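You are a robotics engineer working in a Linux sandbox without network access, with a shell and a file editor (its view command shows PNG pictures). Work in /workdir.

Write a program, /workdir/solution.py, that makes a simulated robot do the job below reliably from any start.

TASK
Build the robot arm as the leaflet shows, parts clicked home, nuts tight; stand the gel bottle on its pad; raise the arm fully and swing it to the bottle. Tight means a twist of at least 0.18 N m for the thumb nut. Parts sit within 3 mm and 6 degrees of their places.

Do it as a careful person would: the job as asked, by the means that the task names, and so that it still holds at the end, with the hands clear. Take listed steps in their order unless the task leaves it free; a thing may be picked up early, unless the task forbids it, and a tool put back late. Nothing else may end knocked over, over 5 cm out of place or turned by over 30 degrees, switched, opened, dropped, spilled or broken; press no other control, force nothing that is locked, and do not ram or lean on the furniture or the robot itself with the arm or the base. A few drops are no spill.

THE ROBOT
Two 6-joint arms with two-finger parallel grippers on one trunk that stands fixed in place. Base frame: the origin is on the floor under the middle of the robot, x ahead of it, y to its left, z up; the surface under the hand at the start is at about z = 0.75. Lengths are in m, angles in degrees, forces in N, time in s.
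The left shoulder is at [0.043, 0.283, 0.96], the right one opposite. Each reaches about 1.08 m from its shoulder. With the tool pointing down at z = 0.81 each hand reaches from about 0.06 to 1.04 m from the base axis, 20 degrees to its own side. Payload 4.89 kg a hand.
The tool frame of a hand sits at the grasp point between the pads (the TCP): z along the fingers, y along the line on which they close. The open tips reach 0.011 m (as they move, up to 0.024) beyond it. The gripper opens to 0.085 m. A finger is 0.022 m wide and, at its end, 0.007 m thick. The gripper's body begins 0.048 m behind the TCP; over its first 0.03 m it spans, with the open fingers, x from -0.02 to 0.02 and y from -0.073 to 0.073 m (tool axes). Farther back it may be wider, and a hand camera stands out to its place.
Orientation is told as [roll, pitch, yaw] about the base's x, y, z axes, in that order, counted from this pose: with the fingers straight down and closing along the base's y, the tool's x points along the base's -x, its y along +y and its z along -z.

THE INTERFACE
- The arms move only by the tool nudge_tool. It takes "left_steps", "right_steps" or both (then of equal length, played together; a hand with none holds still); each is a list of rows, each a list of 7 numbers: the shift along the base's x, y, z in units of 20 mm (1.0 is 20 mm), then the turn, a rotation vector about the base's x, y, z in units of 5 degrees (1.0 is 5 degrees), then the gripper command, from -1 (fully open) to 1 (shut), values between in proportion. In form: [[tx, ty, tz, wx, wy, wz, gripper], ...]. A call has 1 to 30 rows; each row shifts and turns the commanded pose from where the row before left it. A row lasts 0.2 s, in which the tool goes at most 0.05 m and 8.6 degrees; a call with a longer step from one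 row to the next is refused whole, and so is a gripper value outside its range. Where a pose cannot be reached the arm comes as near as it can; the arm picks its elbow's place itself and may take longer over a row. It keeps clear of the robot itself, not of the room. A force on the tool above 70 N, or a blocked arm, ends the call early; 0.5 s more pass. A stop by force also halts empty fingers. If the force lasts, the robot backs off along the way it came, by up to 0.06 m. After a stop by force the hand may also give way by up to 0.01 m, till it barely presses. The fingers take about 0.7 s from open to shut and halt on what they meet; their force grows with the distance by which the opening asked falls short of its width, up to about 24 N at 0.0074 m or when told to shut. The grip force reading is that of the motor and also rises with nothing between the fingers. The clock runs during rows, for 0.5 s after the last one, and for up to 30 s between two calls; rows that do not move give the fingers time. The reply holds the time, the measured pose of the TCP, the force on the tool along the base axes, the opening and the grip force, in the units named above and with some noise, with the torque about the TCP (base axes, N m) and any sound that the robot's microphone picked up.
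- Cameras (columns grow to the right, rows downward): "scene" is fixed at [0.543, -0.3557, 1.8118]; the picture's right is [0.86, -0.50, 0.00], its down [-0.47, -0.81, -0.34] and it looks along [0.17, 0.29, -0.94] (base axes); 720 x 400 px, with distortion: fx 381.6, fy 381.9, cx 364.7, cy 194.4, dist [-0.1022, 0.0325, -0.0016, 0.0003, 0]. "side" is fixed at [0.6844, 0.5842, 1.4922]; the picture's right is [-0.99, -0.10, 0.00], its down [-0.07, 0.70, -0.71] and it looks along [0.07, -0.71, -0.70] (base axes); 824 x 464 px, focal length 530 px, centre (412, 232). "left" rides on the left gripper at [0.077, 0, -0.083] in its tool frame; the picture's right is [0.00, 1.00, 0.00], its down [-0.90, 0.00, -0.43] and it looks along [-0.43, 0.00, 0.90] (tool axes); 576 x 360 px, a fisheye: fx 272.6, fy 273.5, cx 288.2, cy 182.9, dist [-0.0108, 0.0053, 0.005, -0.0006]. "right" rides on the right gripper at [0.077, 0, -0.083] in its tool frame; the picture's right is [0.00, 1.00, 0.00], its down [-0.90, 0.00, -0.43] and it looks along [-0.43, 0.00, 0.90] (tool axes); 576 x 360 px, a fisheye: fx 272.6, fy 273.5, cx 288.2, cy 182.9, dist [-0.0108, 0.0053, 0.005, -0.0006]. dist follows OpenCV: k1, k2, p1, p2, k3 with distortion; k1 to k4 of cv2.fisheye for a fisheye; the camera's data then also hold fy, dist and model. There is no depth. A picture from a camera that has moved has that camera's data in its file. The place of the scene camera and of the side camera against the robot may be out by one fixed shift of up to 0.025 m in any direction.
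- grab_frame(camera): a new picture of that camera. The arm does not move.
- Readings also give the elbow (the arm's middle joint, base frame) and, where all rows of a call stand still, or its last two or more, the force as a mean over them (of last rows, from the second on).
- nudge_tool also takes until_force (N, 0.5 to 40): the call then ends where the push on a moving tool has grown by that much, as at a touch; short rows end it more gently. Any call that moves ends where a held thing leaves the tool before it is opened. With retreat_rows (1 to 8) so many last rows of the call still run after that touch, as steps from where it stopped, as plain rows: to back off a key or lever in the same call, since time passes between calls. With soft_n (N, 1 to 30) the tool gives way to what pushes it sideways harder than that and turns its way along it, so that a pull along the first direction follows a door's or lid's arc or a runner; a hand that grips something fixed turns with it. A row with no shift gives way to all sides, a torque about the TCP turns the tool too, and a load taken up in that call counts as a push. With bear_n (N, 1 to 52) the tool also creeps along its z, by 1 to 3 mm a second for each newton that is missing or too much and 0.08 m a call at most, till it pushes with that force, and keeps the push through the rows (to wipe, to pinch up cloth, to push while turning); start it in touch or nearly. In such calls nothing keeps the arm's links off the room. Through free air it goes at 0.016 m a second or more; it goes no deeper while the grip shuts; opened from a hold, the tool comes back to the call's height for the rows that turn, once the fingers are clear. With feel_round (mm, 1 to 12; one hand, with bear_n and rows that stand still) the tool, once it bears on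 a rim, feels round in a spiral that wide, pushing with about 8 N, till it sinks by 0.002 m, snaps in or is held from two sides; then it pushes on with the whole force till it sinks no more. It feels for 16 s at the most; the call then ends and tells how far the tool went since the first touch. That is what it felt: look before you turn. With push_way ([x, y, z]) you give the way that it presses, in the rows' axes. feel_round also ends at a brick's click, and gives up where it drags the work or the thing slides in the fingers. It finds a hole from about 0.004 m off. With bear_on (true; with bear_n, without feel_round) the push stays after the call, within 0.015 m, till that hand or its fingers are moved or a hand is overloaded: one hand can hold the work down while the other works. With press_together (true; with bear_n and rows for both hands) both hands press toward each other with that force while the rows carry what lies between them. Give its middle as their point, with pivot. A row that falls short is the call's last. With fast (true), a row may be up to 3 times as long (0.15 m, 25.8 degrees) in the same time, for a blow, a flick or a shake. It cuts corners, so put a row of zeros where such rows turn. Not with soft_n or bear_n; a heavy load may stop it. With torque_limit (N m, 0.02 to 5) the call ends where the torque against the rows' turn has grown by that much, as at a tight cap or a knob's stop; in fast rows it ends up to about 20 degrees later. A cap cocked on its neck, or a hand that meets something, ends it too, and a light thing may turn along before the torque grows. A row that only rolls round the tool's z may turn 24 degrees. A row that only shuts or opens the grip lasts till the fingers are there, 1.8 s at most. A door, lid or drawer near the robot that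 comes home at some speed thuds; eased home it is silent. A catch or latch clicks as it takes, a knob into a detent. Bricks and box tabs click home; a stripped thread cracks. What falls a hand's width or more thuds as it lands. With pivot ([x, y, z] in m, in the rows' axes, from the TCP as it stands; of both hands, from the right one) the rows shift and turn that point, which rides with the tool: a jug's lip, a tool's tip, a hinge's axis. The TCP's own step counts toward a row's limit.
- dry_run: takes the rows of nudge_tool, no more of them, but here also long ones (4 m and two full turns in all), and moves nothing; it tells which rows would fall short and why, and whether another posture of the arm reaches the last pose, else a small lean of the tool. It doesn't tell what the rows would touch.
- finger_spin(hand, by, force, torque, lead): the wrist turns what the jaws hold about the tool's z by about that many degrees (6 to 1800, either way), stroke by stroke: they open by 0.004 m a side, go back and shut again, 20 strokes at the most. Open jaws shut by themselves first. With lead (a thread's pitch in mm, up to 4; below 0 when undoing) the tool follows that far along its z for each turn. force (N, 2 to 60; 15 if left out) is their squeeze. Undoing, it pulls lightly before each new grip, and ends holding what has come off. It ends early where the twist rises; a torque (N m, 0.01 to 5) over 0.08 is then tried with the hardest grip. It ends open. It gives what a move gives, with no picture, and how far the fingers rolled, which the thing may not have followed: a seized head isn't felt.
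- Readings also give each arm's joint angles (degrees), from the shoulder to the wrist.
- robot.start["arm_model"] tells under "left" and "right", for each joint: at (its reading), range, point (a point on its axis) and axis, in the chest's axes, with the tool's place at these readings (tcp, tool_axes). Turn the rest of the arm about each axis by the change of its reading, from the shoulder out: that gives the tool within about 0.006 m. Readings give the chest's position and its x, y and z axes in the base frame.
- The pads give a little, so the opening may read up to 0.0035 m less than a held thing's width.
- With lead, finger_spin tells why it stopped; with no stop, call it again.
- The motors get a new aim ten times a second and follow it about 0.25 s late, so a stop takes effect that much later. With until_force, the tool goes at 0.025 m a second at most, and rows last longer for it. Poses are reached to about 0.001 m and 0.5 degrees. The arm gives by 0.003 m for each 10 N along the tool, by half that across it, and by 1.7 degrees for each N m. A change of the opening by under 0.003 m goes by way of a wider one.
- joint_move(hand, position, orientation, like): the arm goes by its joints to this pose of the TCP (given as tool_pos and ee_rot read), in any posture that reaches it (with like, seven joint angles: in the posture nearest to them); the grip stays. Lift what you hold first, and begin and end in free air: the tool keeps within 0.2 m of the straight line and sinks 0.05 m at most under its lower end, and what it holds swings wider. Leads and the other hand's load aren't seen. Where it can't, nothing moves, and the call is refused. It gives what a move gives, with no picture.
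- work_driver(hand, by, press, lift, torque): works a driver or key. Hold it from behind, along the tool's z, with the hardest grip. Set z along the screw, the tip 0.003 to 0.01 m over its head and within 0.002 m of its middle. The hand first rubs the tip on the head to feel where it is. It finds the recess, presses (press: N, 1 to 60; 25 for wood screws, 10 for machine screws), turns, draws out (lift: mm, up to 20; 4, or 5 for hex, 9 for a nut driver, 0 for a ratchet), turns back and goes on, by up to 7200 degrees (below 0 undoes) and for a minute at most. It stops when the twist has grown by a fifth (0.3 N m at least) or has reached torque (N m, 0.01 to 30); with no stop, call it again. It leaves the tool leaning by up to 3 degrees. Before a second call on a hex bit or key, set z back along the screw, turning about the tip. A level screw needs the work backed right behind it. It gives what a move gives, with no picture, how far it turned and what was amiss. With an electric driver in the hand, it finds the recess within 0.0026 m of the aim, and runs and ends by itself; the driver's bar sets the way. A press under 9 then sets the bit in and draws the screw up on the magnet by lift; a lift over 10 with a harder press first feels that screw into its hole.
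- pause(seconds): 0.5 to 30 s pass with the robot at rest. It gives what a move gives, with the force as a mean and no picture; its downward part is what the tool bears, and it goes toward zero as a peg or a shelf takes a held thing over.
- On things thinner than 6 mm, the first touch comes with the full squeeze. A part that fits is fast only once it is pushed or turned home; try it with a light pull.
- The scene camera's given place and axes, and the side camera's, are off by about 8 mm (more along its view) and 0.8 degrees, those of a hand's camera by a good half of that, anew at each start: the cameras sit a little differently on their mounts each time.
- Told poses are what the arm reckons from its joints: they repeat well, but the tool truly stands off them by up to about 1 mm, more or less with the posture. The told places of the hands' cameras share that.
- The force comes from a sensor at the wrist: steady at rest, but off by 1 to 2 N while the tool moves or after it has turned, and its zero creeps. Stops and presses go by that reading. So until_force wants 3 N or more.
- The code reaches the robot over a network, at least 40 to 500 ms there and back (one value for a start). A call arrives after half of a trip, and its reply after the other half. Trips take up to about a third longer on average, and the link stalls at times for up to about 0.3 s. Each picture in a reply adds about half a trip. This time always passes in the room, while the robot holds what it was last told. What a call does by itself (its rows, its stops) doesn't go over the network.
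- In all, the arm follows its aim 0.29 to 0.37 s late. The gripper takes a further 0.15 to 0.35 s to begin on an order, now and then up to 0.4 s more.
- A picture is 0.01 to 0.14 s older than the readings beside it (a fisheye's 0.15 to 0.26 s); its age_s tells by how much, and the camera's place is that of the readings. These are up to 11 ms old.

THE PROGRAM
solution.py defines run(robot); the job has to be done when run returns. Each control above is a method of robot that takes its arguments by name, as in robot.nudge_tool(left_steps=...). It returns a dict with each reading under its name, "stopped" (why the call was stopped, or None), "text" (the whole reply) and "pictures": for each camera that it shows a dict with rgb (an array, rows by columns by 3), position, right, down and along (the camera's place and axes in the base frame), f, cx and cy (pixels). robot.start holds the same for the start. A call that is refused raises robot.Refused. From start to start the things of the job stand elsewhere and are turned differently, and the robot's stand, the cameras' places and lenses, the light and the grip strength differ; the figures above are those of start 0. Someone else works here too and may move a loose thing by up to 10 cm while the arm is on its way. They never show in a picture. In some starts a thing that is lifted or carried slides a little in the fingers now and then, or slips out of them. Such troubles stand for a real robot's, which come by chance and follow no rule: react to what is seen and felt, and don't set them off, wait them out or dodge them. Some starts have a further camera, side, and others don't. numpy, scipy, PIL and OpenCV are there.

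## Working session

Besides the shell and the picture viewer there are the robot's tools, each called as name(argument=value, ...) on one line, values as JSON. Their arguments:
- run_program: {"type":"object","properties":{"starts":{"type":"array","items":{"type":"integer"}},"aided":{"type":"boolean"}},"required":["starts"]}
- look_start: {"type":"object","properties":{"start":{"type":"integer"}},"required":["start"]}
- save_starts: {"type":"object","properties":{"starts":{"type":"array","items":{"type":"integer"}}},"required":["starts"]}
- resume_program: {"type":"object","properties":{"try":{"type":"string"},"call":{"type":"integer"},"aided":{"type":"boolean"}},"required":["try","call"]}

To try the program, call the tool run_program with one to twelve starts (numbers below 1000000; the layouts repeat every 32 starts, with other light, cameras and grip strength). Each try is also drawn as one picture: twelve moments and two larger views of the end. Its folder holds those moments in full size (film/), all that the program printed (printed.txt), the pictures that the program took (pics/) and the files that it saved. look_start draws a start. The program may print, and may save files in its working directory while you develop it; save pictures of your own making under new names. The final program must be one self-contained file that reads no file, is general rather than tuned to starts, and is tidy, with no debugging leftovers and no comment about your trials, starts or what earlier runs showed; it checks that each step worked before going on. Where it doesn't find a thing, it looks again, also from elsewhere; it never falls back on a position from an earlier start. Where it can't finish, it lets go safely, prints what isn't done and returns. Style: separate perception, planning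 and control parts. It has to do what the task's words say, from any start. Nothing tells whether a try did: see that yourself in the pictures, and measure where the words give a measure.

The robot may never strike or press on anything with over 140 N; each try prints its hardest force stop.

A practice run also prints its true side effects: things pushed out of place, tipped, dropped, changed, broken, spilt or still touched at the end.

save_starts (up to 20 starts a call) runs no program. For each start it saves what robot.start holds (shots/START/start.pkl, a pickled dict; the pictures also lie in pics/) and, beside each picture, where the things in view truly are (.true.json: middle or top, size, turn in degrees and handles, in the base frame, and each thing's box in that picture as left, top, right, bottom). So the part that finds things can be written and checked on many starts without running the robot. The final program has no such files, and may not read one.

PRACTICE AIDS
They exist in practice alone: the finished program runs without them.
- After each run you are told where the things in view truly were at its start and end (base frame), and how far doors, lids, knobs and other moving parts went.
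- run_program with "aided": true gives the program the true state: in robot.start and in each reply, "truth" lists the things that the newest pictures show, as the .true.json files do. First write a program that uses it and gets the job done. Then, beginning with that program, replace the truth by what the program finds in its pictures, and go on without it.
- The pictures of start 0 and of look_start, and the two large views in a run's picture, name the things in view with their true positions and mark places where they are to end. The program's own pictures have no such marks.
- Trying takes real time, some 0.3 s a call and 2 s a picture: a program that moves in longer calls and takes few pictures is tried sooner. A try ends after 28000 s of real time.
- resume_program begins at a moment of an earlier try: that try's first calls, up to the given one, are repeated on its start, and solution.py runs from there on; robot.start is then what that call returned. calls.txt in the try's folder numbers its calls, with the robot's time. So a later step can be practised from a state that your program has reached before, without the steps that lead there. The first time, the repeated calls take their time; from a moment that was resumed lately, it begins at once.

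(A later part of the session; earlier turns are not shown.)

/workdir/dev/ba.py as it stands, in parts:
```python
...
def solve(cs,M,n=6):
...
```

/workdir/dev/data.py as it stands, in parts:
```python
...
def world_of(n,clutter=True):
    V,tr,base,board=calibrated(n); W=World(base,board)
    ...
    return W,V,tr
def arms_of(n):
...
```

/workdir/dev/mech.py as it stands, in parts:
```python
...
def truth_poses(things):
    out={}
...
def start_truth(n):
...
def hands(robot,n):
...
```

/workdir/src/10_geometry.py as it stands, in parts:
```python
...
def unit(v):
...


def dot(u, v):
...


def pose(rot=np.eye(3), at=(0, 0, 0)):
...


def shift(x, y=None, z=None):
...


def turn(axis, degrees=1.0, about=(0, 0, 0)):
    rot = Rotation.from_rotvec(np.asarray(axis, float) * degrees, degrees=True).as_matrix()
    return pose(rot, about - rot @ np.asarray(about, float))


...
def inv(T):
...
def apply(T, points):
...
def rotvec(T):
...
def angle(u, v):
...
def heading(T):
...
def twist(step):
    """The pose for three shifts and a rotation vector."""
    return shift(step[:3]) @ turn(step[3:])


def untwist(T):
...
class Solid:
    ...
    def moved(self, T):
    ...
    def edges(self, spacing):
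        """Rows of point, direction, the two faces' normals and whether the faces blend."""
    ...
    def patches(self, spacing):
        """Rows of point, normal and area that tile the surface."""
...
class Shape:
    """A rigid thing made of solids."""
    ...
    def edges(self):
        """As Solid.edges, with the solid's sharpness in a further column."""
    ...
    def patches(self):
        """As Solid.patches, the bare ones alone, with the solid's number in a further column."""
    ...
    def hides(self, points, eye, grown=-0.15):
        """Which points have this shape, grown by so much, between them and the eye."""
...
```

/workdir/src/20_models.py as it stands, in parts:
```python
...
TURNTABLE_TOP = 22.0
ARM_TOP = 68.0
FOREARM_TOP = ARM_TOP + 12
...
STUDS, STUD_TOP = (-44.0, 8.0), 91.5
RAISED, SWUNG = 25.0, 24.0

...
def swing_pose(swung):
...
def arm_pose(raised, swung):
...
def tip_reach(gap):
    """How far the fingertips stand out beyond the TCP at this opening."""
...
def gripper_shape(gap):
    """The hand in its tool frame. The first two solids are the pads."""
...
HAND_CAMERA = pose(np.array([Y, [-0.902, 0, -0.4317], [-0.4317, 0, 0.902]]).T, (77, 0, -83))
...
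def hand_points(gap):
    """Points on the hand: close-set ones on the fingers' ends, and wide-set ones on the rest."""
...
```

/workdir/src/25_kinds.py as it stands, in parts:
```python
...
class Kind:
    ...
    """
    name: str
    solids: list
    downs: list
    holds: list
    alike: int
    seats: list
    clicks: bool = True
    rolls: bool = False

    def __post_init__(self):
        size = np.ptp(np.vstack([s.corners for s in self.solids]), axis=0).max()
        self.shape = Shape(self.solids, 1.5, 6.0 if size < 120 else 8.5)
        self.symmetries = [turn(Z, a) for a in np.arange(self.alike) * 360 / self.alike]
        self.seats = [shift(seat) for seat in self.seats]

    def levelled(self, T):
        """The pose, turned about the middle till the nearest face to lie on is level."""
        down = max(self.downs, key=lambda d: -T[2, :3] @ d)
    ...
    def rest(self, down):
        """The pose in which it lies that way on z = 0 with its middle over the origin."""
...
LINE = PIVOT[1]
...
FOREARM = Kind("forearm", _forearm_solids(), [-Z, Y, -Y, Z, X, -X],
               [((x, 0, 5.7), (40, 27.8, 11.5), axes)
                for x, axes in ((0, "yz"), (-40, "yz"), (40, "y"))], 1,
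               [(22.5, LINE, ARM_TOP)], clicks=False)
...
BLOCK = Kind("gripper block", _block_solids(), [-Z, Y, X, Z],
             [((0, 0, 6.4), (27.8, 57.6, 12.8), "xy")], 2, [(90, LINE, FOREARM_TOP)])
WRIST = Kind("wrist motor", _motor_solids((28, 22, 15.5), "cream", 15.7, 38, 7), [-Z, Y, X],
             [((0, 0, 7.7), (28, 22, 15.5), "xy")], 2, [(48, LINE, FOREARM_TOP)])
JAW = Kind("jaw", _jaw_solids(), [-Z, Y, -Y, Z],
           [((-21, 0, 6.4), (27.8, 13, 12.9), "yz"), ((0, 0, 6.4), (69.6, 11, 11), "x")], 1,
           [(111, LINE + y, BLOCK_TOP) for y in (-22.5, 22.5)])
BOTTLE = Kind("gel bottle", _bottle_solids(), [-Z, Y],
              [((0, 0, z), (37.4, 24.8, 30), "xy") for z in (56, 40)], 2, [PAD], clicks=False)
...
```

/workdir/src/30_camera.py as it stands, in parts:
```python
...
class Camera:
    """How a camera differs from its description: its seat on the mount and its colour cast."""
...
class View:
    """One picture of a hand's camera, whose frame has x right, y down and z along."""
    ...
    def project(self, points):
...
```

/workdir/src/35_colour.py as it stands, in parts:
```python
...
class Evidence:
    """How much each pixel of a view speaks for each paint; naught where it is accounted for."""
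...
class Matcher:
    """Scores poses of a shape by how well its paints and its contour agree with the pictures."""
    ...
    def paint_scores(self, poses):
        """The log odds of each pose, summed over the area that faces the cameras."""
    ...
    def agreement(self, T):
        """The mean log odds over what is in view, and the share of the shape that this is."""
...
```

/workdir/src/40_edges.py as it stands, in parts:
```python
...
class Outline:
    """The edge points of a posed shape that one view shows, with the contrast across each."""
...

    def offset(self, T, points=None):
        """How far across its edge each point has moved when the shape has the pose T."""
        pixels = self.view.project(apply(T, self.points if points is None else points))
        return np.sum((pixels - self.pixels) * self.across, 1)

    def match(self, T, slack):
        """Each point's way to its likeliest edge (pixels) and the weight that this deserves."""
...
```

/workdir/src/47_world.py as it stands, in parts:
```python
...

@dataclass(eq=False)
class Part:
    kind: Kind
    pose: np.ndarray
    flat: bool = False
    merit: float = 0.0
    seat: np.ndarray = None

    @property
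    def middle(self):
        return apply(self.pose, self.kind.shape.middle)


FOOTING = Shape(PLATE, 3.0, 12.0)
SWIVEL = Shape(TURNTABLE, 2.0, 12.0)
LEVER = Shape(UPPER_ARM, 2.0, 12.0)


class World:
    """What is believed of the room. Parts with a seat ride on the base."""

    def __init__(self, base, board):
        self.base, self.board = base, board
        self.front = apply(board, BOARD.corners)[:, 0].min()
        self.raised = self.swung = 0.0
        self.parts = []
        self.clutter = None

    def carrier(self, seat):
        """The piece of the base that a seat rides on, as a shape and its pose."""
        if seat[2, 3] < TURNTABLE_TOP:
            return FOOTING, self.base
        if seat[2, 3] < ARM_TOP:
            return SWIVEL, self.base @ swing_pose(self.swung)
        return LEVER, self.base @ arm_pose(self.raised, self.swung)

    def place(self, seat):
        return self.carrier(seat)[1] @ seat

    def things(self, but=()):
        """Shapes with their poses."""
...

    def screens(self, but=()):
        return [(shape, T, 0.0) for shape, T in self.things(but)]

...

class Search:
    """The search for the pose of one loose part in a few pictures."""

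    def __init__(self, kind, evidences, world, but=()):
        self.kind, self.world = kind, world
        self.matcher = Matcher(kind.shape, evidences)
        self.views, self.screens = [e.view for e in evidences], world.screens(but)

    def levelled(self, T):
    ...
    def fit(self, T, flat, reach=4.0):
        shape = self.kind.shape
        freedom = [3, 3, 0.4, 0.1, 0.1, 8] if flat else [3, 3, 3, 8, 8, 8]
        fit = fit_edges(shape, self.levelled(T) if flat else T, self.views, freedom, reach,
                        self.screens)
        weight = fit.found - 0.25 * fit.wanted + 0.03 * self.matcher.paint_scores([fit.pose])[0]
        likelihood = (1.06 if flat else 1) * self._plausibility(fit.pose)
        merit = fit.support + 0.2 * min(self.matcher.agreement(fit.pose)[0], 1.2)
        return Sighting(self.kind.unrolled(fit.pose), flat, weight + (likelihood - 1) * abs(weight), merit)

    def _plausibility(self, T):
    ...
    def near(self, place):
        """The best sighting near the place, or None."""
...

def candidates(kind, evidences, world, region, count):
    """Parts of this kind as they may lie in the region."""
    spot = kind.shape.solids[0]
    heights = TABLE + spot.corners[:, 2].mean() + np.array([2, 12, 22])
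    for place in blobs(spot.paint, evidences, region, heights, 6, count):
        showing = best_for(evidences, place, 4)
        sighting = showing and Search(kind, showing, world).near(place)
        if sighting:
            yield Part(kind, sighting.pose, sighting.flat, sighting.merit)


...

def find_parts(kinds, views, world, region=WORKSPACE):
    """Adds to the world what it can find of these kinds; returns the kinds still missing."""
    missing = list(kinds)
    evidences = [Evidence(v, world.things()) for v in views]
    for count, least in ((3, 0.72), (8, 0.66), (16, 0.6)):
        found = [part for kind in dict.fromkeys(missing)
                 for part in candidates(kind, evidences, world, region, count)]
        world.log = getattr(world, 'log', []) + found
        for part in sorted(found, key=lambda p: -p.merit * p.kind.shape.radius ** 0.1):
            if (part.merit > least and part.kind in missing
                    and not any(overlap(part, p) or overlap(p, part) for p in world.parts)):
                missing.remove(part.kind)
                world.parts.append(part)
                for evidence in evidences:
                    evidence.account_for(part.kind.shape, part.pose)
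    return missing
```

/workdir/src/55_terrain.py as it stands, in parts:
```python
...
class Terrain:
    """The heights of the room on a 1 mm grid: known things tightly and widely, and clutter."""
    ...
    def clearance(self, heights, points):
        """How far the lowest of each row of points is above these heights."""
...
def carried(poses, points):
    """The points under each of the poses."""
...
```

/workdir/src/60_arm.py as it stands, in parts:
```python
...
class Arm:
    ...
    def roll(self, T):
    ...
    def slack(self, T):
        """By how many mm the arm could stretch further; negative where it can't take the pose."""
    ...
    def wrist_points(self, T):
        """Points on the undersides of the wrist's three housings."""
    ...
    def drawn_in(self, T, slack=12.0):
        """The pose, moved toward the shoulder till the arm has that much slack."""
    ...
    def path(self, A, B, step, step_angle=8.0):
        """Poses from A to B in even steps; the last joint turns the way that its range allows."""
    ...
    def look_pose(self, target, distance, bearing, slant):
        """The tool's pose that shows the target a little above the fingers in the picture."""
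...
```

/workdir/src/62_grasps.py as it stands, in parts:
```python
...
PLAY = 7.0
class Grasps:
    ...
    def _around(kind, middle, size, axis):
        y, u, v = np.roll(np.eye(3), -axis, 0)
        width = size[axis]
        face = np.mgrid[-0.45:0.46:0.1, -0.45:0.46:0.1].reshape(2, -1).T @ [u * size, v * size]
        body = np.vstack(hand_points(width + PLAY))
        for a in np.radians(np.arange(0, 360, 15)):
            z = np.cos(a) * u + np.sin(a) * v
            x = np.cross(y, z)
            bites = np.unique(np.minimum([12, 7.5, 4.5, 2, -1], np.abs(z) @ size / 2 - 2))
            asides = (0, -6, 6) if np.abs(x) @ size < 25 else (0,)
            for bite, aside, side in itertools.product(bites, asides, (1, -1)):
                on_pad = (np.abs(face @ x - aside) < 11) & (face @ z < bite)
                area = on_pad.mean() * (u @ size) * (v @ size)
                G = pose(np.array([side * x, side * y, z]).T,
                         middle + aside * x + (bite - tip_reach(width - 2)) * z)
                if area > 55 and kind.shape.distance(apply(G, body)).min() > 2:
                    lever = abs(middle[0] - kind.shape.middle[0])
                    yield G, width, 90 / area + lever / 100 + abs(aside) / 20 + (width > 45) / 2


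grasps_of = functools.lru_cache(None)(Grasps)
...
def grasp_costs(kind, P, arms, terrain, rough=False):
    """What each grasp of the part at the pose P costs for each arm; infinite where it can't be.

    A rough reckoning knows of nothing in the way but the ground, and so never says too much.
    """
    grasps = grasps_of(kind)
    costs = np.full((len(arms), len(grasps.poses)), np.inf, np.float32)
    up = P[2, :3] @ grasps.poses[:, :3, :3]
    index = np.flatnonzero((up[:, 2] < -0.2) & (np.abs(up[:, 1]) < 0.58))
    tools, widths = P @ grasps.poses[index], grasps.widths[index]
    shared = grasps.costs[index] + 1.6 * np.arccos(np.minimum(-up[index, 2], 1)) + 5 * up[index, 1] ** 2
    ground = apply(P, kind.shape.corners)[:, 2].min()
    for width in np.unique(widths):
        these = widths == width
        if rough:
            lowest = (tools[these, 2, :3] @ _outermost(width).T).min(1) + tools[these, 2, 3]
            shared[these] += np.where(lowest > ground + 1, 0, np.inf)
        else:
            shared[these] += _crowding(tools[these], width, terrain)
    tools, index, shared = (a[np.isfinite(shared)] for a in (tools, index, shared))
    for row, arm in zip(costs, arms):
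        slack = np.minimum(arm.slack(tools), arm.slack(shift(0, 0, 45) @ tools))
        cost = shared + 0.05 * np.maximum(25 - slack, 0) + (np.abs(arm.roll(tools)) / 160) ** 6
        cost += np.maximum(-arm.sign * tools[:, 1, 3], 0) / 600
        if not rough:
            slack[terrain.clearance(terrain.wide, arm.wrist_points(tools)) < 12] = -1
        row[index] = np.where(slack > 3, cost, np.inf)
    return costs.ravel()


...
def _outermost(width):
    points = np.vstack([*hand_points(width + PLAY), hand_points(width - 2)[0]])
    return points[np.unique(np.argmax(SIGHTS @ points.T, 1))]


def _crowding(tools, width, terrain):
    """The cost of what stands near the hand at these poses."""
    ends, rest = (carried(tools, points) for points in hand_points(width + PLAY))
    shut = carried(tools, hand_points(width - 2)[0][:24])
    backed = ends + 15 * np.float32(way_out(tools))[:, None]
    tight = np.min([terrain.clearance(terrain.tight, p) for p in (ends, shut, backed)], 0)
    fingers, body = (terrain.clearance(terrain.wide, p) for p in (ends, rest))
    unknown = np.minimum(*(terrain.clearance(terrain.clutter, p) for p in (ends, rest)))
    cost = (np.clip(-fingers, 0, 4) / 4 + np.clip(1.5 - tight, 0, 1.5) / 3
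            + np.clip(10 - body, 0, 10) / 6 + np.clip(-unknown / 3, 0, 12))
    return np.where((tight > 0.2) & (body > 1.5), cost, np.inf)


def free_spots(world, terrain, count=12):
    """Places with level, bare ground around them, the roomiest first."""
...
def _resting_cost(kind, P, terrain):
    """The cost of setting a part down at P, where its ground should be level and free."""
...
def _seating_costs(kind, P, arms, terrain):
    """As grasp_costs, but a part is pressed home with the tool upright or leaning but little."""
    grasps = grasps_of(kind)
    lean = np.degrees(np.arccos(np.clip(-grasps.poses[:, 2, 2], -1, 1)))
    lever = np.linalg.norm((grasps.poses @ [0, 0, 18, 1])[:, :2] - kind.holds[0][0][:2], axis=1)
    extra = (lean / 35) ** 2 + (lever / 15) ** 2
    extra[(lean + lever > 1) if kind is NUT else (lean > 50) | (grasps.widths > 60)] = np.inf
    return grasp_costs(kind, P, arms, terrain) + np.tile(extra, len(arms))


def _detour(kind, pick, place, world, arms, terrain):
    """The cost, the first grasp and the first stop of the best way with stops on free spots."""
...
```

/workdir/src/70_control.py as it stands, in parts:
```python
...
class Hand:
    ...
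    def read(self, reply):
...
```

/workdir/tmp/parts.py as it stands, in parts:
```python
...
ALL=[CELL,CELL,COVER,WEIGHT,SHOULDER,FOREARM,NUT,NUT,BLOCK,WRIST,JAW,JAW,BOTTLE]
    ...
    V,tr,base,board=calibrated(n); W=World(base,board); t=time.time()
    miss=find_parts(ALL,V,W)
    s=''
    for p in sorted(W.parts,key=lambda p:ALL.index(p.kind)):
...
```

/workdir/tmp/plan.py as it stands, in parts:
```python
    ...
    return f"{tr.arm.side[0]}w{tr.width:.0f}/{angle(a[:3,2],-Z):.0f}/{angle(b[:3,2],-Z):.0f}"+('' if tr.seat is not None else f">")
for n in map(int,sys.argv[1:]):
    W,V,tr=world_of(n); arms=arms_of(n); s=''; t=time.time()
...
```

```bash
cd /workdir; export OMP_NUM_THREADS=1; cat > tmp/t.py <<'E'
import sys; sys.path.insert(0,'/workdir/dev')
from data import *
W,V,tr=world_of(5); arms=arms_of(5); p=[p for p in W.parts if p.kind is JAW and p.flat][0]; Tn=Terrain(W,[p]); g=grasps_of(JAW); sp=free_spots(W,Tn); print(np.array(sp).round()[:4])
for down in (-Z,Y):
  for rough in (True,False):
    c=np.min([grasp_costs(JAW,shift(sp[0])@turn(Z,a)@JAW.rest(down),arms,Tn,rough).reshape(2,-1).min(0) for a in range(0,360,30)],0)
    ok=np.isfinite(c)&(g.widths>60); a=np.round(np.degrees(np.arctan2(g.poses[:,1,2],-g.poses[:,2,2])))
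    print(down,rough,{int(x):(int((ok&(a==x)).sum()),round(float(c[ok&(a==x)].min()),1)) for x in np.unique(a[ok])})
    if not rough: print([untwist(G)[:3].round(1) for G in g.poses[ok&(a==45)]])
E
python tmp/t.py
```

```text
[[ 648. -448.  750.]
 [ 720. -452.  750.]
 [ 688.  280.  750.]
 [ 580. -428.  750.]]
[-0. -0. -1.] True {-60: (2, 3.4), -45: (6, 2.9), -30: (4, 2.5), -15: (10, 2.0), 0: (12, 1.4), 15: (10, 2.0), 30: (4, 2.5), 45: (6, 2.9), 60: (2, 3.4)}
[-0. -0. -1.] False {-60: (3, 4.2), -45: (8, 2.9), -30: (10, 2.4), -15: (18, 1.7), 0: (12, 1.4), 15: (18, 1.7), 30: (10, 2.4), 45: (8, 2.9), 60: (3, 4.2)}
[array([  0. , -10.6,  17. ]), array([  0. , -10.6,  17. ]), array([ 0. , -6.4, 21.3]), array([ 0. , -6.4, 21.3]), array([ 0. , -4.6, 19.5]), array([ 0. , -4.6, 19.5]), array([ 0. , -3.7, 18.6]), array([ 0. , -3.7, 18.6])]
[0. 1. 0.] True {30: (3, 3.3), 45: (6, 2.9), 60: (4, 2.5), 75: (10, 2.0), 90: (12, 1.4), 105: (10, 2.0), 120: (4, 2.5), 135: (6, 2.9), 150: (3, 3.3)}
[0. 1. 0.] False {30: (3, 4.1), 45: (8, 2.9), 60: (10, 2.4), 75: (18, 1.7), 90: (12, 1.4), 105: (18, 1.7), 120: (10, 2.4), 135: (8, 2.9), 150: (3, 4.1)}
[array([  0. , -10.6,  17. ]), array([  0. , -10.6,  17. ]), array([  0. , -14.9,  12.8]), array([  0. , -14.9,  12.8]), array([  0. , -13.1,  11. ]), array([  0. , -13.1,  11. ]), array([  0. , -12.2,  10.1]), array([  0. , -12.2,  10.1])]
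```

```bash
cd /workdir; export OMP_NUM_THREADS=1; cat > tmp/t.py <<'E'
import sys; sys.path.insert(0,'/workdir/dev')
from data import *
import lib
for n in (7,0):
    W,V,tr=world_of(n); arms=arms_of(n); W.parts=[Part(k,W.place(s),True,1,s) for k in set(LEAFLET) if k not in (JAW,BOTTLE) for s in k.seats]; Tn=Terrain(W); g=grasps_of(JAW)
    for s in JAW.seats:
        P=W.place(s); c=lib._seating_costs(JAW,P,arms,Tn).reshape(2,-1)[1]
        print(n,np.isfinite(c).sum(),c.min())
        for i in np.flatnonzero((g.widths==13)&(g.poses[:,2,2]<-.999)&(g.poses[:,1,1]>0)):
            T=(P@g.poses[i])[None]; ends,rest=(carried(T,p) for p in hand_points(20.)); shut=carried(T,hand_points(11.)[0][:24])
            print('  ',g.poses[i,:3,3].round(1),[Tn.clearance(Tn.tight,x).round(1) for x in (ends,shut)],Tn.clearance(Tn.wide,rest),arms[1].slack(T),c[i])
E
python tmp/t.py
```

```text
7 12 0.966118335723877
   [-21.    0.   31.9] [array([3.7], dtype=float32), array([7.], dtype=float32)] [42.575] [168.344] 1.027550220489502
   [-21.    0.   28.9] [array([0.7], dtype=float32), array([4.], dtype=float32)] [39.575] [169.116] 0.966118335723877
   [-21.    0.   26.4] [array([-1.8], dtype=float32), array([1.6], dtype=float32)] [37.125] [169.737] inf
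7 12 0.9661411643028259
   [-21.    0.   31.9] [array([3.7], dtype=float32), array([7.], dtype=float32)] [42.573] [124.759] 1.0275729894638062
   [-21.    0.   28.9] [array([0.7], dtype=float32), array([4.], dtype=float32)] [39.573] [125.482] 0.9661411643028259
   [-21.    0.   26.4] [array([-1.8], dtype=float32), array([1.6], dtype=float32)] [37.123] [126.063] inf
0 12 0.9532259702682495
   [-21.    0.   31.9] [array([3.7], dtype=float32), array([7.], dtype=float32)] [42.578] [47.535] 1.0147180557250977
   [-21.    0.   28.9] [array([0.7], dtype=float32), array([4.], dtype=float32)] [39.578] [48.184] 0.9532259702682495
   [-21.    0.   26.4] [array([-1.8], dtype=float32), array([1.5], dtype=float32)] [37.128] [48.706] inf
0 0 inf
   [-21.    0.   31.9] [array([3.7], dtype=float32), array([7.], dtype=float32)] [42.578] [3.066] inf
   [-21.    0.   28.9] [array([0.7], dtype=float32), array([4.], dtype=float32)] [39.578] [3.68] inf
   [-21.    0.   26.4] [array([-1.8], dtype=float32), array([1.5], dtype=float32)] [37.128] [4.173] inf
```

```bash
cd /workdir; export OMP_NUM_THREADS=1; cat > tmp/t.py <<'E'
import sys; sys.path.insert(0,'/workdir/dev')
from data import *
import lib
W,V,tr=world_of(7); arms=arms_of(7); J=[p for p in W.parts if p.kind is JAW]
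W.parts=J+[Part(k,W.place(s),True,1,s) for k in set(LEAFLET) if k not in (JAW,BOTTLE) for s in k.seats]; Tn=Terrain(W,J[:1]); g=grasps_of(JAW)
pick=grasp_costs(JAW,J[0].pose,arms,Tn); place=np.min([lib._seating_costs(JAW,W.place(s),arms,Tn) for s in JAW.seats],0)
print(pick.min(),place.min(),lib._detour(JAW,pick,place,W,arms,Tn))
for sp in free_spots(W,Tn)[:2]:
  for d in JAW.downs:
    P=shift(sp)@JAW.rest(d); c=grasp_costs(JAW,P,arms,Tn,True); print(d,lib._resting_cost(JAW,P,Tn),(c+pick).min(),(c+place).min())
print([(round(g.widths[i%len(g.widths)]),untwist(g.poses[i%len(g.widths)]).round()) for i in np.flatnonzero(np.isfinite(place))[:8]])
E
python tmp/t.py
```

```text
1.4298704 0.966118335723877 (inf, None, None)
[-0. -0. -1.] 0.3000010868259 inf 1.744293749332428
[0. 1. 0.] 0.3011583011587699 2.6906958 inf
[-0. -1. -0.] 0.3011583011587699 inf inf
[0. 0. 1.] 0.30000109609444464 inf inf
[-0. -0. -1.] 0.3000010868259 inf 1.624269962310791
[0. 1. 0.] 0.3011583011587699 2.6859117 inf
[-0. -1. -0.] 0.3011583011587699 inf inf
[0. 0. 1.] 0.30000109609444464 inf inf
[(13, array([-34.,   0.,  28.,   0., 150.,   0.])), (13, array([-34.,   0.,  28., 174.,  -0.,  47.])), (13, array([-28.,   0.,  31.,   0., 165.,   0.])), (13, array([-28.,   0.,  31., 178.,  -0.,  23.])), (13, array([-21.,   0.,  32.,   0., 180.,   0.])), (13, array([-21.,   0.,  32., 180.,  -0.,   0.])), (13, array([-21.,   0.,  29.,   0., 180.,   0.])), (13, array([-21.,   0.,  29., 180.,  -0.,   0.]))]
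```

```bash
cd /workdir; export OMP_NUM_THREADS=1; python - <<'E'
p='src/62_grasps.py'; s=open(p).read()
s=s.replace("for a in np.radians(np.arange(0, 360, 15)):","for a in np.radians([*range(0, 360, 15), *((177, 183) if kind is NUT else ())]):")
s=s.replace("bites = np.unique(np.minimum([12, 7.5, 4.5, 2, -1], np.abs(z) @ size / 2 - 2))","bites = np.unique(np.minimum([12, 7.5, 4.5, 2, -0.5, -2], np.abs(z) @ size / 2 - 2))")
s=s.replace("if area > 55 and","if area > (25 if width > 60 else 60) and")
s=s.replace("face = np.mgrid[-0.45:0.46:0.1, -0.45:0.46:0.1]","face = np.mgrid[-0.475:0.48:0.05, -0.475:0.48:0.05]")
s=s.replace("    shut = carried(tools, hand_points(width - 2)[0][:24])\n","    shut = carried(tools, gripper_shape(width - 2).corners[:24])\n")
s=s.replace("points = np.vstack([*hand_points(width + PLAY), hand_points(width - 2)[0]])","points = np.vstack([*hand_points(width + PLAY), gripper_shape(width - 2).corners[:24]])")
s=s.replace('''        slack = np.minimum(arm.slack(tools), arm.slack(shift(0, 0, 45) @ tools))
        cost = shared + 0.05 * np.maximum(25 - slack, 0)''','''        slack = np.minimum(arm.slack(tools), arm.slack(shift(0, 0, 40) @ tools) + 8)
        cost = shared + 0.08 * np.maximum(25 - slack, 0)''')
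s=s.replace("np.where(slack > 3, cost, np.inf)","np.where(slack > 1, cost, np.inf)")
s=s.replace('''    extra[(lean + lever > 1) if kind is NUT else (lean > 50) | (grasps.widths > 60)] = np.inf''','''    if kind is NUT:
        extra = np.where(lean + lever < 5, lean, np.inf)
    extra[(lean > 50) | (grasps.widths > 60)] = np.inf''')
open(p,'w').write(s)
E
python tmp/plan.py 0 2 4 5 6 7 8 > tmp/l1.txt 2>&1 & python tmp/plan.py 10 13 14 19 21 27 28 > tmp/l.txt 2>&1; wait; cat tmp/l1.txt tmp/l.txt | sed -E 's/\| [a-z]+ [0-5] [lr]w[0-9]+\/[0-9]+\/[0-9]+( |$)//g; s/\| nut [0-8] lw24\/[0-9]+\/[0-9]+>rw24\/0\/0 //g'
cat > tmp/t.py <<'E'
import sys; sys.path.insert(0,'/workdir/dev')
from data import *
import lib
W,V,tr=world_of(7)
for n in range(32):
    base=truth_poses(start_truth(n))['base'][0]; base[2,3]=760; arms=arms_of(n); s=''
    if base[0,3]<820: continue
    W=World(base,base@shift(0,0,-10)); W.clutter=np.zeros((144,248),np.float32)
    for k in dict.fromkeys(LEAFLET):
        for q in k.seats:
            Tn=Terrain(W); c=np.min([lib._seating_costs(k,W.place(q@S),arms,Tn) for S in k.symmetries[:2]],0); i=np.argmin(c); G=grasps_of(k).poses[i%(len(c)//2)]
            if c.min()>2: s+=f' {k.name} {c.min():.1f}/{angle(G[:3,2],-Z):.0f}'
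            W.parts.append(Part(k,W.place(q),True,1,q))
    print(n,base[:2,3],heading(base),s)
E
python tmp/t.py
```

```text
0 17s  | coun 6 rw30/4/0>rw26/15/15 | jaw 19 rw13/0/0>rw70/45/45>rw13/0/0 
2 6s  | nut 7 rw24/34/15>rw24/0/0 | moto 6 lw22/23/0>rw22/0/0 
4 5s  | cove 11 lw32/48/45>rw32/0/0 | moto 7 lw36/30/60>rw36/0/0 | nut 6 rw24/3/3 
5 19s  | jaw 17 rw13/0/0>rw70/45/45>rw13/0/0 
6 4s  
7 10s  | bloc 8 rw58/45/45 | jaw 16 rw70/45/45>rw13/0/0 | jaw 13 rw70/45/45>rw13/0/0 
8 12s  | moto 7 lw26/30/60>rw36/0/0 | fore 12 rw28/45/45>rw28/75/15 | jaw 13 lw70/45/45>rw13/0/0 
10 14s  | cove 9 rw32/40/45>rw32/0/0 | coun 4 lw26/0/0>rw30/0/0 | fore 13 rw28/45/45>rw28/75/15 | jaw 13 rw70/45/45>rw13/0/0 
13 5s  
14 5s  | cove 6 rw32/39/45 | moto 7 lw36/0/0>rw36/15/15 
19 9s  | moto 12 lw26/15/15>rw26/30/60>rw36/0/0 | jaw 13 lw70/45/45>rw13/0/0 
21 12s  | cove 7 lw32/30/30>lw32/0/0 | nut 9 lw24/47/3>rw24/0/0 | moto 5 lw22/0/0>rw22/0/0 | jaw 10 rw70/0/0>rw13/0/0 
27 6s  | cove 11 lw27/45/45>lw32/75/15 | moto 5 lw22/2/0>rw22/0/0 
28 10s  | cove 11 lw27/30/60>rw32/75/15 | nut 6 lw24/3/3 | jaw 13 lw70/44/45>rw13/0/0 
0 [ 887. -215.] -84.0  shoulder motor 2.3/15 jaw 2.7/0
3 [ 820. -190.] -89.99999999999999 
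9 [ 820. -190.] -89.99999999999999 
10 [ 897. -171.] 89.00000000000001  cell 2.0/15 gel bottle 2.8/15
14 [ 870. -190.] -89.99999999999999  shoulder motor 2.8/15
17 [ 820. -140.] -89.99999999999999  shoulder motor 2.8/15
18 [ 820. -240.] -89.99999999999999 
20 [ 820. -240.] -89.99999999999999 
21 [ 870. -140.] -89.99999999999999  shoulder motor 3.6/15 thumb nut 2.2/0
28 [820. -90.] -89.99999999999999  shoulder motor 2.8/15
31 [ 870. -140.] -89.99999999999999  shoulder motor 3.6/15 thumb nut 2.2/0
```

```bash
cd /workdir; export OMP_NUM_THREADS=1
python - <<'E'
p='src/62_grasps.py'; s=open(p).read()
s=s.replace("extra = np.where(lean + lever < 5, lean, np.inf)","extra = np.where(lean + lever < 5, 3 * lean, np.inf)")
open(p,'w').write(s)

p='src/40_edges.py'; s=open(p).read()
s=s.replace('''    def offset(self, T, points=None):
        """How far across its edge each point has moved when the shape has the pose T."""
        pixels = self.view.project(apply(T, self.points if points is None else points))
        return np.sum((pixels - self.pixels) * self.across, 1)
''','''    def offset(self, T):
        """How far across its edge each point has moved when the shape has the pose T."""
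        points = self.points @ T[..., :3, :3].swapaxes(-1, -2) + T[..., None, :3, 3]
        return dot(self.view.project(points) - self.pixels, self.across)
''')
a=s.index('@dataclass\nclass Fit')
s=s[:a]+'''@dataclass
class Fit:
    """What has been fitted, with the amount of edge that it calls for and the amount found."""
    values: np.ndarray
    pose: np.ndarray
    wanted: float
    found: float

    @property
    def support(self):
        return self.found / (self.wanted + 5)

    @property
    def weight(self):
        return self.found - 0.25 * self.wanted


def adjust(shapes, poses_for, doubt, views, reach, screens=(), start=None):
    """Finds the values, each near zero within its doubt, that put the shapes on the views' edges.

    poses_for: gives the shapes' poses for the values. reach: how far to look, in pixels.
    """
    stiffness = np.diag(1 / np.asarray(doubt, float) ** 2)
    values = np.zeros(len(doubt)) if start is None else np.array(start, float)
    for slacks in ((reach / 2, reach / 2, reach / 3, reach / 4), (1.0, 0.8, 0.7, 0.6, 0.6)):
        poses = poses_for(values)
        varied = np.array([poses_for(values + step) for step in 0.01 * np.eye(len(values))])
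        outlines = []
        for i, view in itertools.product(range(len(shapes)), views):
            others = [(s, T, 0.0) for j, (s, T) in enumerate(zip(shapes, poses)) if j != i]
            outline = Outline(shapes[i], poses[i], view, 2 * slacks[0] + 1, [*screens, *others])
            outlines.append((i, outline, outline.offset(varied[:, i]).T / 0.01))
        for slack in slacks:
            normal, pull = stiffness.copy(), -stiffness @ values
            for i, outline, rate in outlines:
                gap, weight = outline.match(poses[i], slack)
                weight = weight / (4 * slack ** 2)
                normal += rate.T @ (rate * weight[:, None])
                pull += rate.T @ (weight * gap)
            values = values + np.linalg.solve(normal, pull)
            poses = poses_for(values)
    return Fit(values, poses[0], sum(o.trust.sum() for _, o, _ in outlines),
               sum(o.match(poses[i], 1.2)[1].sum() for i, o, _ in outlines))


def fit_edges(shape, T, views, doubt, reach=4.0, screens=(), axes=np.eye(4), start=None):
    """Adjusts one shape by three shifts along the axes and three turns about its middle."""
    frame = pose(axes[:3, :3], apply(T, shape.middle))
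    within = inv(frame) @ T
    return adjust([shape], lambda step: [frame @ twist(step) @ within], doubt, views, reach,
                  screens, start)
'''
open(p,'w').write(s)

p='src/10_geometry.py'; s=open(p).read()
s=s.replace("    return shift(step[:3]) @ turn(step[3:])","    return pose(cv2.Rodrigues(np.radians(step[3:]))[0], step[:3])")
s=s.replace("    rot = Rotation.from_rotvec(np.asarray(axis, float) * degrees, degrees=True).as_matrix()\n","    rot = cv2.Rodrigues(np.radians(np.asarray(axis, float) * degrees))[0]\n")
open(p,'w').write(s)

p='src/25_kinds.py'; s=open(p).read()
s=s.replace("    rolls: bool = False\n","    rolls: bool = False\n    host: object = None\n")
s=s.replace("2, [(90, LINE, FOREARM_TOP)])","2, [(90, LINE, FOREARM_TOP)],\n             host=FOREARM)").replace("2, [(48, LINE, FOREARM_TOP)])","2, [(48, LINE, FOREARM_TOP)], host=FOREARM)")
s=s.replace("for y in (-22.5, 22.5)])\nBOTTLE","for y in (-22.5, 22.5)], host=BLOCK)\nBOTTLE")
open(p,'w').write(s)

p='src/47_world.py'; s=open(p).read()
a=s.index('    def carrier'); b=s.index('    def screens')
s=s[:a]+'''    def mounted(self):
        """The base's pieces and the parts on it, as shapes with their seats."""
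        pieces = [(FOOTING, 0, np.eye(4)), (SWIVEL, 1, np.eye(4)), (LEVER, 2, np.eye(4))]
        return pieces + [(p.kind.shape, _tier(p.seat), p.seat) for p in self.parts if p.seated]

    def place(self, seat):
        return _tiers(self.base, self.raised, self.swung)[_tier(seat)] @ seat

    def move(self, base, raised, swung):
        self.base, self.raised, self.swung = base, raised, swung
        for part in self.parts:
            if part.seated:
                part.pose = self.place(part.seat)

    def vacancies(self, kind):
        taken = [p.seat[:3, 3] for p in self.parts if p.seated]
        return [s for s in kind.seats if not any(np.allclose(s[:3, 3], at) for at in taken)]

    def things(self, but=()):
        """Shapes with their poses."""
        pieces = zip((FOOTING, SWIVEL, LEVER), _tiers(self.base, self.raised, self.swung))
        return [*pieces, *((p.kind.shape, p.pose) for p in self.parts if p not in but)]

'''+s[b:]
s=s.replace('''class World:''','''def _tiers(base, raised, swung):
    """The poses of the plate, the turntable and the upper arm."""
    return base, base @ swing_pose(swung), base @ arm_pose(raised, swung)


def _tier(seat):
    return int(np.searchsorted([TURNTABLE_TOP, ARM_TOP], seat[2, 3], "right"))


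class World:''')
s=s.replace('''    @property
    def middle(self):''','''    @property
    def seated(self):
        return self.seat is not None

    @property
    def middle(self):''')
s=s.replace("weight = fit.found - 0.25 * fit.wanted + 0.03","weight = fit.weight + 0.03")
s=s.replace("        world.log = getattr(world, 'log', []) + found\n","")
s=s.replace('''def candidates(kind, evidences, world, region, count):''','''def candidates(kind, evidences, world, region, count, highest):''')
s=s.replace("np.array([2, 12, 22])","np.arange(2, highest, 10)")
s=s.replace("def find_parts(kinds, views, world, region=WORKSPACE):","def find_parts(kinds, views, world, region=WORKSPACE, highest=25):")
s=s.replace("candidates(kind, evidences, world, region, count)]","candidates(kind, evidences, world, region, count, highest)]")
open(p,'w').write(s)

p='tmp/parts.py'; s=open(p).read()
s=s.replace("    miss=find_parts(ALL,V,W)\n","    W.log=[]\n    miss=find_parts(ALL,V,W)\n")
s=s.replace("for n in map","import lib\n_c=lib.candidates\ndef cand(k,e,w,*a):\n    r=list(_c(k,e,w,*a)); w.log+=r; return r\nlib.candidates=cand\nfor n in map")
open(p,'w').write(s)
E
cat > src/52_tracking.py <<'E'


# --------------------------------------------------------------------------------------
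# Perception: close looks at things whose places are roughly known
# --------------------------------------------------------------------------------------

def examine(part, views, world):
    """Finds out how a loose part lies. False if it isn't where it was."""
    evidences = [Evidence(v, world.things([part])) for v in views]
    search = Search(part.kind, evidences, world, [part])
    sightings = [search.fit(part.pose, flat, 6) for flat in (True, False)]
    sightings.append(search.near(apply(part.pose, part.kind.solids[0].corners.mean(0))))
    best = max(filter(None, sightings), key=lambda s: s.weight)
    if best.merit < 0.58:
        return False
    part.pose, part.flat = best.pose, best.flat
    return True


def correction(part, view, world):
    """The small move that brings the part's believed pose to the one seen, or None."""
    shape = part.kind.shape
    doubt = [2, 2, 0.3, 0.1, 0.1, 3] if part.flat else [2, 2, 0.7, 1.5, 1.5, 3]
    fit = fit_edges(shape, part.pose, [view], doubt, 7, world.screens([part]))
    matcher = Matcher(shape, [Evidence(view, world.things([part]))])
    there = merit_of(fit, matcher) > 0.5 and np.linalg.norm(fit.values[:3]) < 5
    return fit.pose @ inv(part.pose) if there else None


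def fit_held(part, view):
    """The fit of a part that is believed to have its pose between the pads."""
    doubt = [2, 0.3, 1.2, 0.2, 1.2 if part.flat else 4, 0.2]
    starts = [(x, 0, z, 0, a, 0) for x, z, a in
              ((0, 0, 0), (3.5, 0, 0), (-3.5, 0, 0), (0, 4, 0), (0, 0, 7), (0, 0, -7))]
    fits = [fit_edges(part.kind.shape, part.pose, [view], doubt, 7, axes=view.tool, start=start)
            for start in starts]
    return max(fits, key=lambda fit: fit.weight - 0.5 * np.sum((fit.values / doubt) ** 2))


def track_base(world, views, play=(1.0, 1.0), reach=6):
    """Follows small moves of the base and its joints. False if it isn't where it was."""
    shapes, tiers, seats = zip(*world.mounted())

    def state(values):
        return world.base @ twist(values[:6]), world.raised + values[6], world.swung + values[7]

    def poses_for(values):
        poses = _tiers(*state(values))
        return [poses[tier] @ seat for tier, seat in zip(tiers, seats)]

    screens = [(p.kind.shape, p.pose, 1.0) for p in world.parts if not p.seated]
    fit = adjust(shapes, poses_for, [2, 2, 0.5, 0.02, 0.02, 0.7, *play], views, reach, screens)
    if fit.support < 0.3:
        return False
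    world.move(*state(fit.values))
    return True


def read_joints(world, views):
    """Finds how far the arm is raised and swung, wherever it stands."""
    solids = [s.moved(seat) for shape, tier, seat in world.mounted() if tier == 2
              for s in shape.solids]
    matcher = Matcher(Shape(solids, 4.0, 6.0), [Evidence(v) for v in views])
    angles = list(itertools.product(np.arange(0, RAISED + 1, 1.25), np.arange(-3, SWUNG + 2, 1.5)))
    scores = matcher.paint_scores([world.base @ arm_pose(*a) for a in angles])
    world.move(world.base, *angles[np.argmax(scores)])
    return track_base(world, views, (3, 3), 8) and track_base(world, views, (2, 2), 4)


def sight_seat(kind, seat, view, world):
    """Where the seat is, judged by the part that it lies on, if it lies on one."""
    for host in world.parts:
        if host.seated and host.kind is kind.host:
            fit = fit_edges(host.kind.shape, host.pose, [view], [0.6, 0.6, 0.2, 0.05, 0.05, 0.5], 3,
                            world.screens([host]))
            return fit.pose @ inv(host.seat) @ seat
    return world.place(seat)


def misfit(part, views, world):
    """How far a part's corners stand off their places, at most; infinite if it isn't there."""
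    shape = part.kind.shape
    doubt = [0.7, 0.7, 4, 2, 2, 1]
    fits = [fit_edges(shape, part.pose, views, doubt, 4, world.screens([part]), part.pose,
                      (0, 0, height, 0, 0, 0)) for height in (0, 3.5, 7)]
    fit = max(fits, key=lambda f: f.weight - 0.3 * f.values[2])
    if merit_of(fit, Matcher(shape, [Evidence(v) for v in views])) < 0.42:
        return np.inf
    return np.abs(apply(inv(part.pose) @ fit.pose, shape.corners) - shape.corners).max()
E
python - <<'E'
p='/workdir/src/47_world.py'; s=open(p).read()
s=s.replace("        merit = fit.support + 0.2 * min(self.matcher.agreement(fit.pose)[0], 1.2)\n","")
s=s.replace("weight + (likelihood - 1) * abs(weight), merit)","weight + (likelihood - 1) * abs(weight),\n                        merit_of(fit, self.matcher))")
s=s.replace('''class Search:''','''def merit_of(fit, matcher):
    """How well edges and paints bear a fit out: about 0.8 for the real thing."""
    return fit.support + 0.2 * min(matcher.agreement(fit.pose)[0], 1.2)


class Search:''')
open(p,'w').write(s)
E
cat > src/65_routes.py <<'E'


# --------------------------------------------------------------------------------------
# Planning: ways through the air, and places to look from
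# --------------------------------------------------------------------------------------

def hand_hull(gap):
    return np.vstack(hand_points(min(85, 5 * round(gap / 5 + 0.5))))


def headroom(arm, poses, hull, terrain):
    """How far the hand, with these points in its frame, and the wrist are above everything."""
    poses = np.asarray(poses)
    return np.minimum(terrain.clearance(terrain.everything, carried(poses, hull)),
                      terrain.clearance(terrain.everything, arm.wrist_points(poses)))


def lifted(T, height):
    return shift(0, 0, height) @ T


def clear_of(arm, T, hull, terrain, margin):
    """T, lifted as far as it takes to be that far above everything."""
    return lifted(T, max(margin - headroom(arm, T, hull, terrain), 0))


def route(arm, A, B, hull, terrain, margin):
    """Waypoints from A to B: up, across at a height that clears everything, and down."""
    level = max(A[2, 3], B[2, 3])
    ends = [lifted(T, level - T[2, 3]) for T in (A, B)]
    lowest = headroom(arm, ends[:1] + arm.path(*ends, 10), hull, terrain).min()
    return [arm.drawn_in(lifted(T, max(margin - lowest, 0)), 0) for T in ends] + [B]


def widest_opening(T, width, terrain, most):
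    """The widest opening, up to so much more than the width, that the fingers have room for."""
    for play in (20, 16, 13, 10):
        opening = min(width + play, 85)
        ends, rest = (carried(T, points) for points in hand_points(opening))
        if play <= most and min(terrain.clearance(terrain.wide, rest),
                                *(terrain.clearance(terrain.tight, ends + aside * T[:3, 1])
                                  for aside in (-1.5, 0, 1.5))) > 0:
            return opening
    return width + PLAY


def viewpoints(arm, shape, T, screens, terrain, now, distance):
    """Up to two poses of the tool that show the posed shape well and from different sides."""
    target = apply(T, shape.middle)
    points = apply(T, shape.patches[::3, :3])
    options = []
    for bearing, slant in itertools.product(range(0, 360, 30), (15, 32, 46)):
        ways = np.array([arm.look_pose(target, distance + more, bearing, slant)
                         for more in (0, 20, 45, 75, 110, 160)])
        fine = (arm.slack(ways) > 8) & (headroom(arm, ways, hand_hull(85), terrain) > 15)
        if not fine.any():
            continue
        tool = ways[np.argmax(fine)]
        eye = (tool @ HAND_CAMERA)[:3, 3]
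        hidden = np.zeros(len(points), bool)
        for screen, S, _ in screens:
            if np.linalg.norm(apply(S, screen.middle) - target) < screen.radius + shape.radius + 90:
                hidden |= screen.hides(apply(inv(S), points), apply(inv(S), eye), -1)
        sight = unit(eye - target)
        broadside = np.linalg.norm(np.cross(sight, Z)) ** 2 - (sight @ T[:3, 0]) ** 2
        worth = (0.5 * broadside - 1.5 * hidden.mean() - np.linalg.norm(eye - target) / 200
                 - abs(slant - 35) / 150 - abs(arm.roll(tool)) / 1000)
        options.append((worth, sight, tool))
    if len(options) < 2:
        return [tool for _, _, tool in options]
    first = max(options, key=lambda o: o[0])
    second = max(options, key=lambda o: o[0] + min(angle(o[1], first[1]), 65) / 50)
    return sorted((first[2], second[2]), key=lambda tool: abs(arm.roll(tool) - arm.roll(now)))


def plan_arm_move(arms, world, raised, swung):
    """The arm and the grasp with which to bring the kit's arm to these angles."""
    angles = [(world.raised, world.swung), (raised, world.swung), (raised, swung)]
    options = []
    for arm, flip in itertools.product(arms, (0, 180)):
        grasp = shift(-18, LINE, 56 + tip_reach(30)) @ turn(Z, flip) @ DOWN
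        poses = np.array([world.base @ arm_pose(*a) @ grasp for a in angles])
        worth = min(arm.slack(poses).min(), 60) - np.abs(arm.roll(poses)).max() / 10
        options.append((worth, arm, grasp))
    return max(options, key=lambda o: o[0])[1:]
E
cat > src/70_control.py <<'E'


# --------------------------------------------------------------------------------------
# Control: the hands
# --------------------------------------------------------------------------------------

class Setback(Exception):
    """A step didn't work out; it may be tried again."""


class Hand:
    """One hand: its latest readings and the calls that move it."""

    def __init__(self, robot, side):
        self.robot, self.side = robot, side
        self.arm = Arm(robot.start, side)
        self.camera = Camera()
        self.opening = 85.0
        self.sounds = ""
        self.read(robot.start)

    def read(self, reply):
        def value(name):
            return np.array(reply[f"{self.side}_{name}"], float)

        rot = Rotation.from_euler("xyz", value("ee_rot"), degrees=True).as_matrix()
        self.pose = pose(rot, value("tool_pos") * 1000) @ DOWN
        self.gap = float(value("finger_gap")) * 1000
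        self.force = value("ft_force")
        self.stopped = reply["stopped"] or ""
        self.sounds += " ".join(line for line in reply["text"].splitlines() if "heard" in line)

    def rows(self, poses):
        rows, last = [], self.pose
        for T in poses:
            rows.append([*((T[:3, 3] - last[:3, 3]) / 20), *(rotvec(T @ inv(last)) / 5),
                         1 - 2 * self.opening / 85])
            last = T
        return np.array(rows)

    def follow(self, poses, rest=0, **options):
        """Goes through the poses, one a row. False if the robot ended the move early."""
        rows = self.rows(poses + [poses[-1] if poses else self.pose] * rest)
        for chunk in np.array_split(rows, -(-len(rows) // 30)):
            self.read(self.robot.nudge_tool(**{f"{self.side}_steps": chunk.tolist()}, **options))
            if self.stopped:
                return False
        return True

    def way(self, goals, step):
        poses = [self.pose]
        for goal in goals:
            poses += self.arm.path(poses[-1], goal, step)
        return poses[1:]

    def move(self, *goals, step=30.0, rest=1):
        """A move through free air."""
        if not self.follow(self.way(goals, step), rest):
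            raise Setback(self.stopped)

    def feel(self, *goals, force, step=3.0):
        """A slow move that ends at a touch. True if it touched."""
        return not self.follow(self.way(goals, step), 1, until_force=force)

    def press(self, force, way, **options):
        return self.follow([], 4, bear_n=force, push_way=[float(v) for v in way], **options)

    def grip(self, opening):
        self.opening = opening
        self.follow([], 2)

    def spin(self, degrees, torque):
        """Turns a nut clockwise, stroke by stroke. True if the twist rose to that torque."""
        self.read(self.robot.finger_spin(hand=self.side, by=degrees, force=15, torque=torque,
                                         lead=THREAD_PITCH))
        self.opening = self.gap
        return "torque" in self.stopped

    def look(self):
        picture = self.robot.grab_frame(camera=self.side)["pictures"][self.side]
        return View(picture, self.camera, self.pose, self.gap)


def move_together(hands, goals):
    ways = [hand.way([goal], 40) for hand, goal in zip(hands, goals)]
    count = max(len(way) for way in ways) + 1
    rows = [hand.rows(way + way[-1:] * (count - len(way))) for hand, way in zip(hands, ways)]
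    for first in range(0, count, 30):
        reply = hands[0].robot.nudge_tool(**{f"{hand.side}_steps": r[first:first + 30].tolist()
                                             for hand, r in zip(hands, rows)})
        for hand in hands:
            hand.read(reply)
E
sed -i 's/^RAISED, SWUNG = 25.0, 24.0/THREAD_PITCH = 0.7\nRAISED, SWUNG = 25.0, 24.0/' src/20_models.py
python tmp/parts.py 0 2 4 > tmp/l1.txt & python tmp/parts.py 10 13 14 > tmp/l.txt; wait; cat tmp/l1.txt tmp/l.txt; grep -h -A3 -i "finger_spin" runs/014*/calls.txt | head -8 | cut -c1-400; grep -h -i "spin\|twist" runs/014*/printed.txt | head -8 | cut -c1-500
```

```text
0 25s  cell 1.01 cell 0.92 cove 0.82 coun 0.84 moto 0.73 fore 1.03 nut 0.94 nut 0.84[t15/0] bloc 0.92 moto 0.83 jaw 0.81[t90/0] jaw 0.81 bott 0.72 MISS [] false 0.62 thumb nut
2 19s  cell 1.03 cell 1.01 cove 0.83 coun 0.88 moto 0.84 fore 0.83 nut 0.91 nut 0.87 bloc 0.94 moto 0.91 jaw 0.99 jaw 1.00 bott 0.79 MISS [] false 0.64 counterweight
4 16s  cell 1.00 cell 0.85 cove 0.80[t34/27] coun 0.80 moto 0.81 fore 1.00 nut 0.92 nut 0.89 bloc 0.88 moto 0.74 jaw 0.94 jaw 0.91 bott 0.66 MISS [] false 0.55 counterweight
10 17s  cell 0.99 cell 0.94 cove 0.83 coun 0.79 moto 0.78 fore 0.91[t180/0] nut 0.94 nut 0.90 bloc 0.91 moto 0.87 jaw 0.86[t90/0] jaw 0.78 bott 0.72 MISS [] false 0.52 thumb nut
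13 22s  cell 0.92 cell 0.86 cove 0.71 coun 0.80 moto 0.68 fore 0.92 nut 0.84[t31/24] nut 0.76 bloc 0.86 moto 0.74 jaw 0.82 jaw 0.82 bott 0.74 MISS [] false 0.55 counterweight
14 15s  cell 1.02 cell 0.97 cove 0.79 coun 0.93 moto 0.86 fore 0.79 nut 0.95 nut 0.81 bloc 0.93 moto 0.85 jaw 0.91 jaw 0.80 bott 0.69 MISS [] false 0.54 forearm
74 240.2 s finger_spin
75 305.1 s finger_spin
76 331.7 s finger_spin
77 333.3 s nudge_tool
78 334.9 s nudge_tool
79 335.0 s grab_frame
--
86 419.6 s finger_spin
spin       [   0.9    0.7   -4.8   -1.2   -0.4 -130.2] F [ 6.2 -2.7  0.6] T [ 0.56  0.83 -0.04] gap 38.0  fingers rolled: 1130.0 | strokes: 7
spin       [   1.     0.6   -3.    -0.6   -0.7 -130.1] F [ 5.5 -1.8  0.8] T [ 0.42  0.74 -0.04] gap 38.0  fingers rolled: 900.0 | strokes: 6
spin       [  1.2   0.9  -2.6  -0.    0.9 161.8] F [ 4.8 -1.7  0.4] T [ 0.36  0.65 -0.03] gap 37.6 the twist at the wrist rose to the torque asked for fingers rolled: 128.0 | strokes: 3 | stopped: the twist at the wrist rose to the torque asked for
spin       [   0.6    0.3   -4.    -0.6    0.5 -120.4] F [ 6.7 -1.7  1.5] T [ 0.41  0.89 -0.02] gap 38.0  fingers rolled: 1140.0 | strokes: 7
spin       [   0.6    0.8   -2.3   -0.5    0.7 -120.2] F [ 7.1 -2.1  1.1] T [ 0.46  0.98 -0.03] gap 37.6  fingers rolled: 900.0 | strokes: 6
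spin       [  0.9   2.4  -2.1   0.5  -0.4 164.1] F [ 5.5 -1.2  1. ] T [ 0.31  0.73 -0.02] gap 37.2 the twist at the wrist rose to the torque asked for fingers rolled: 128.0 | strokes: 3 | stopped: the twist at the wrist rose to the torque asked for
```

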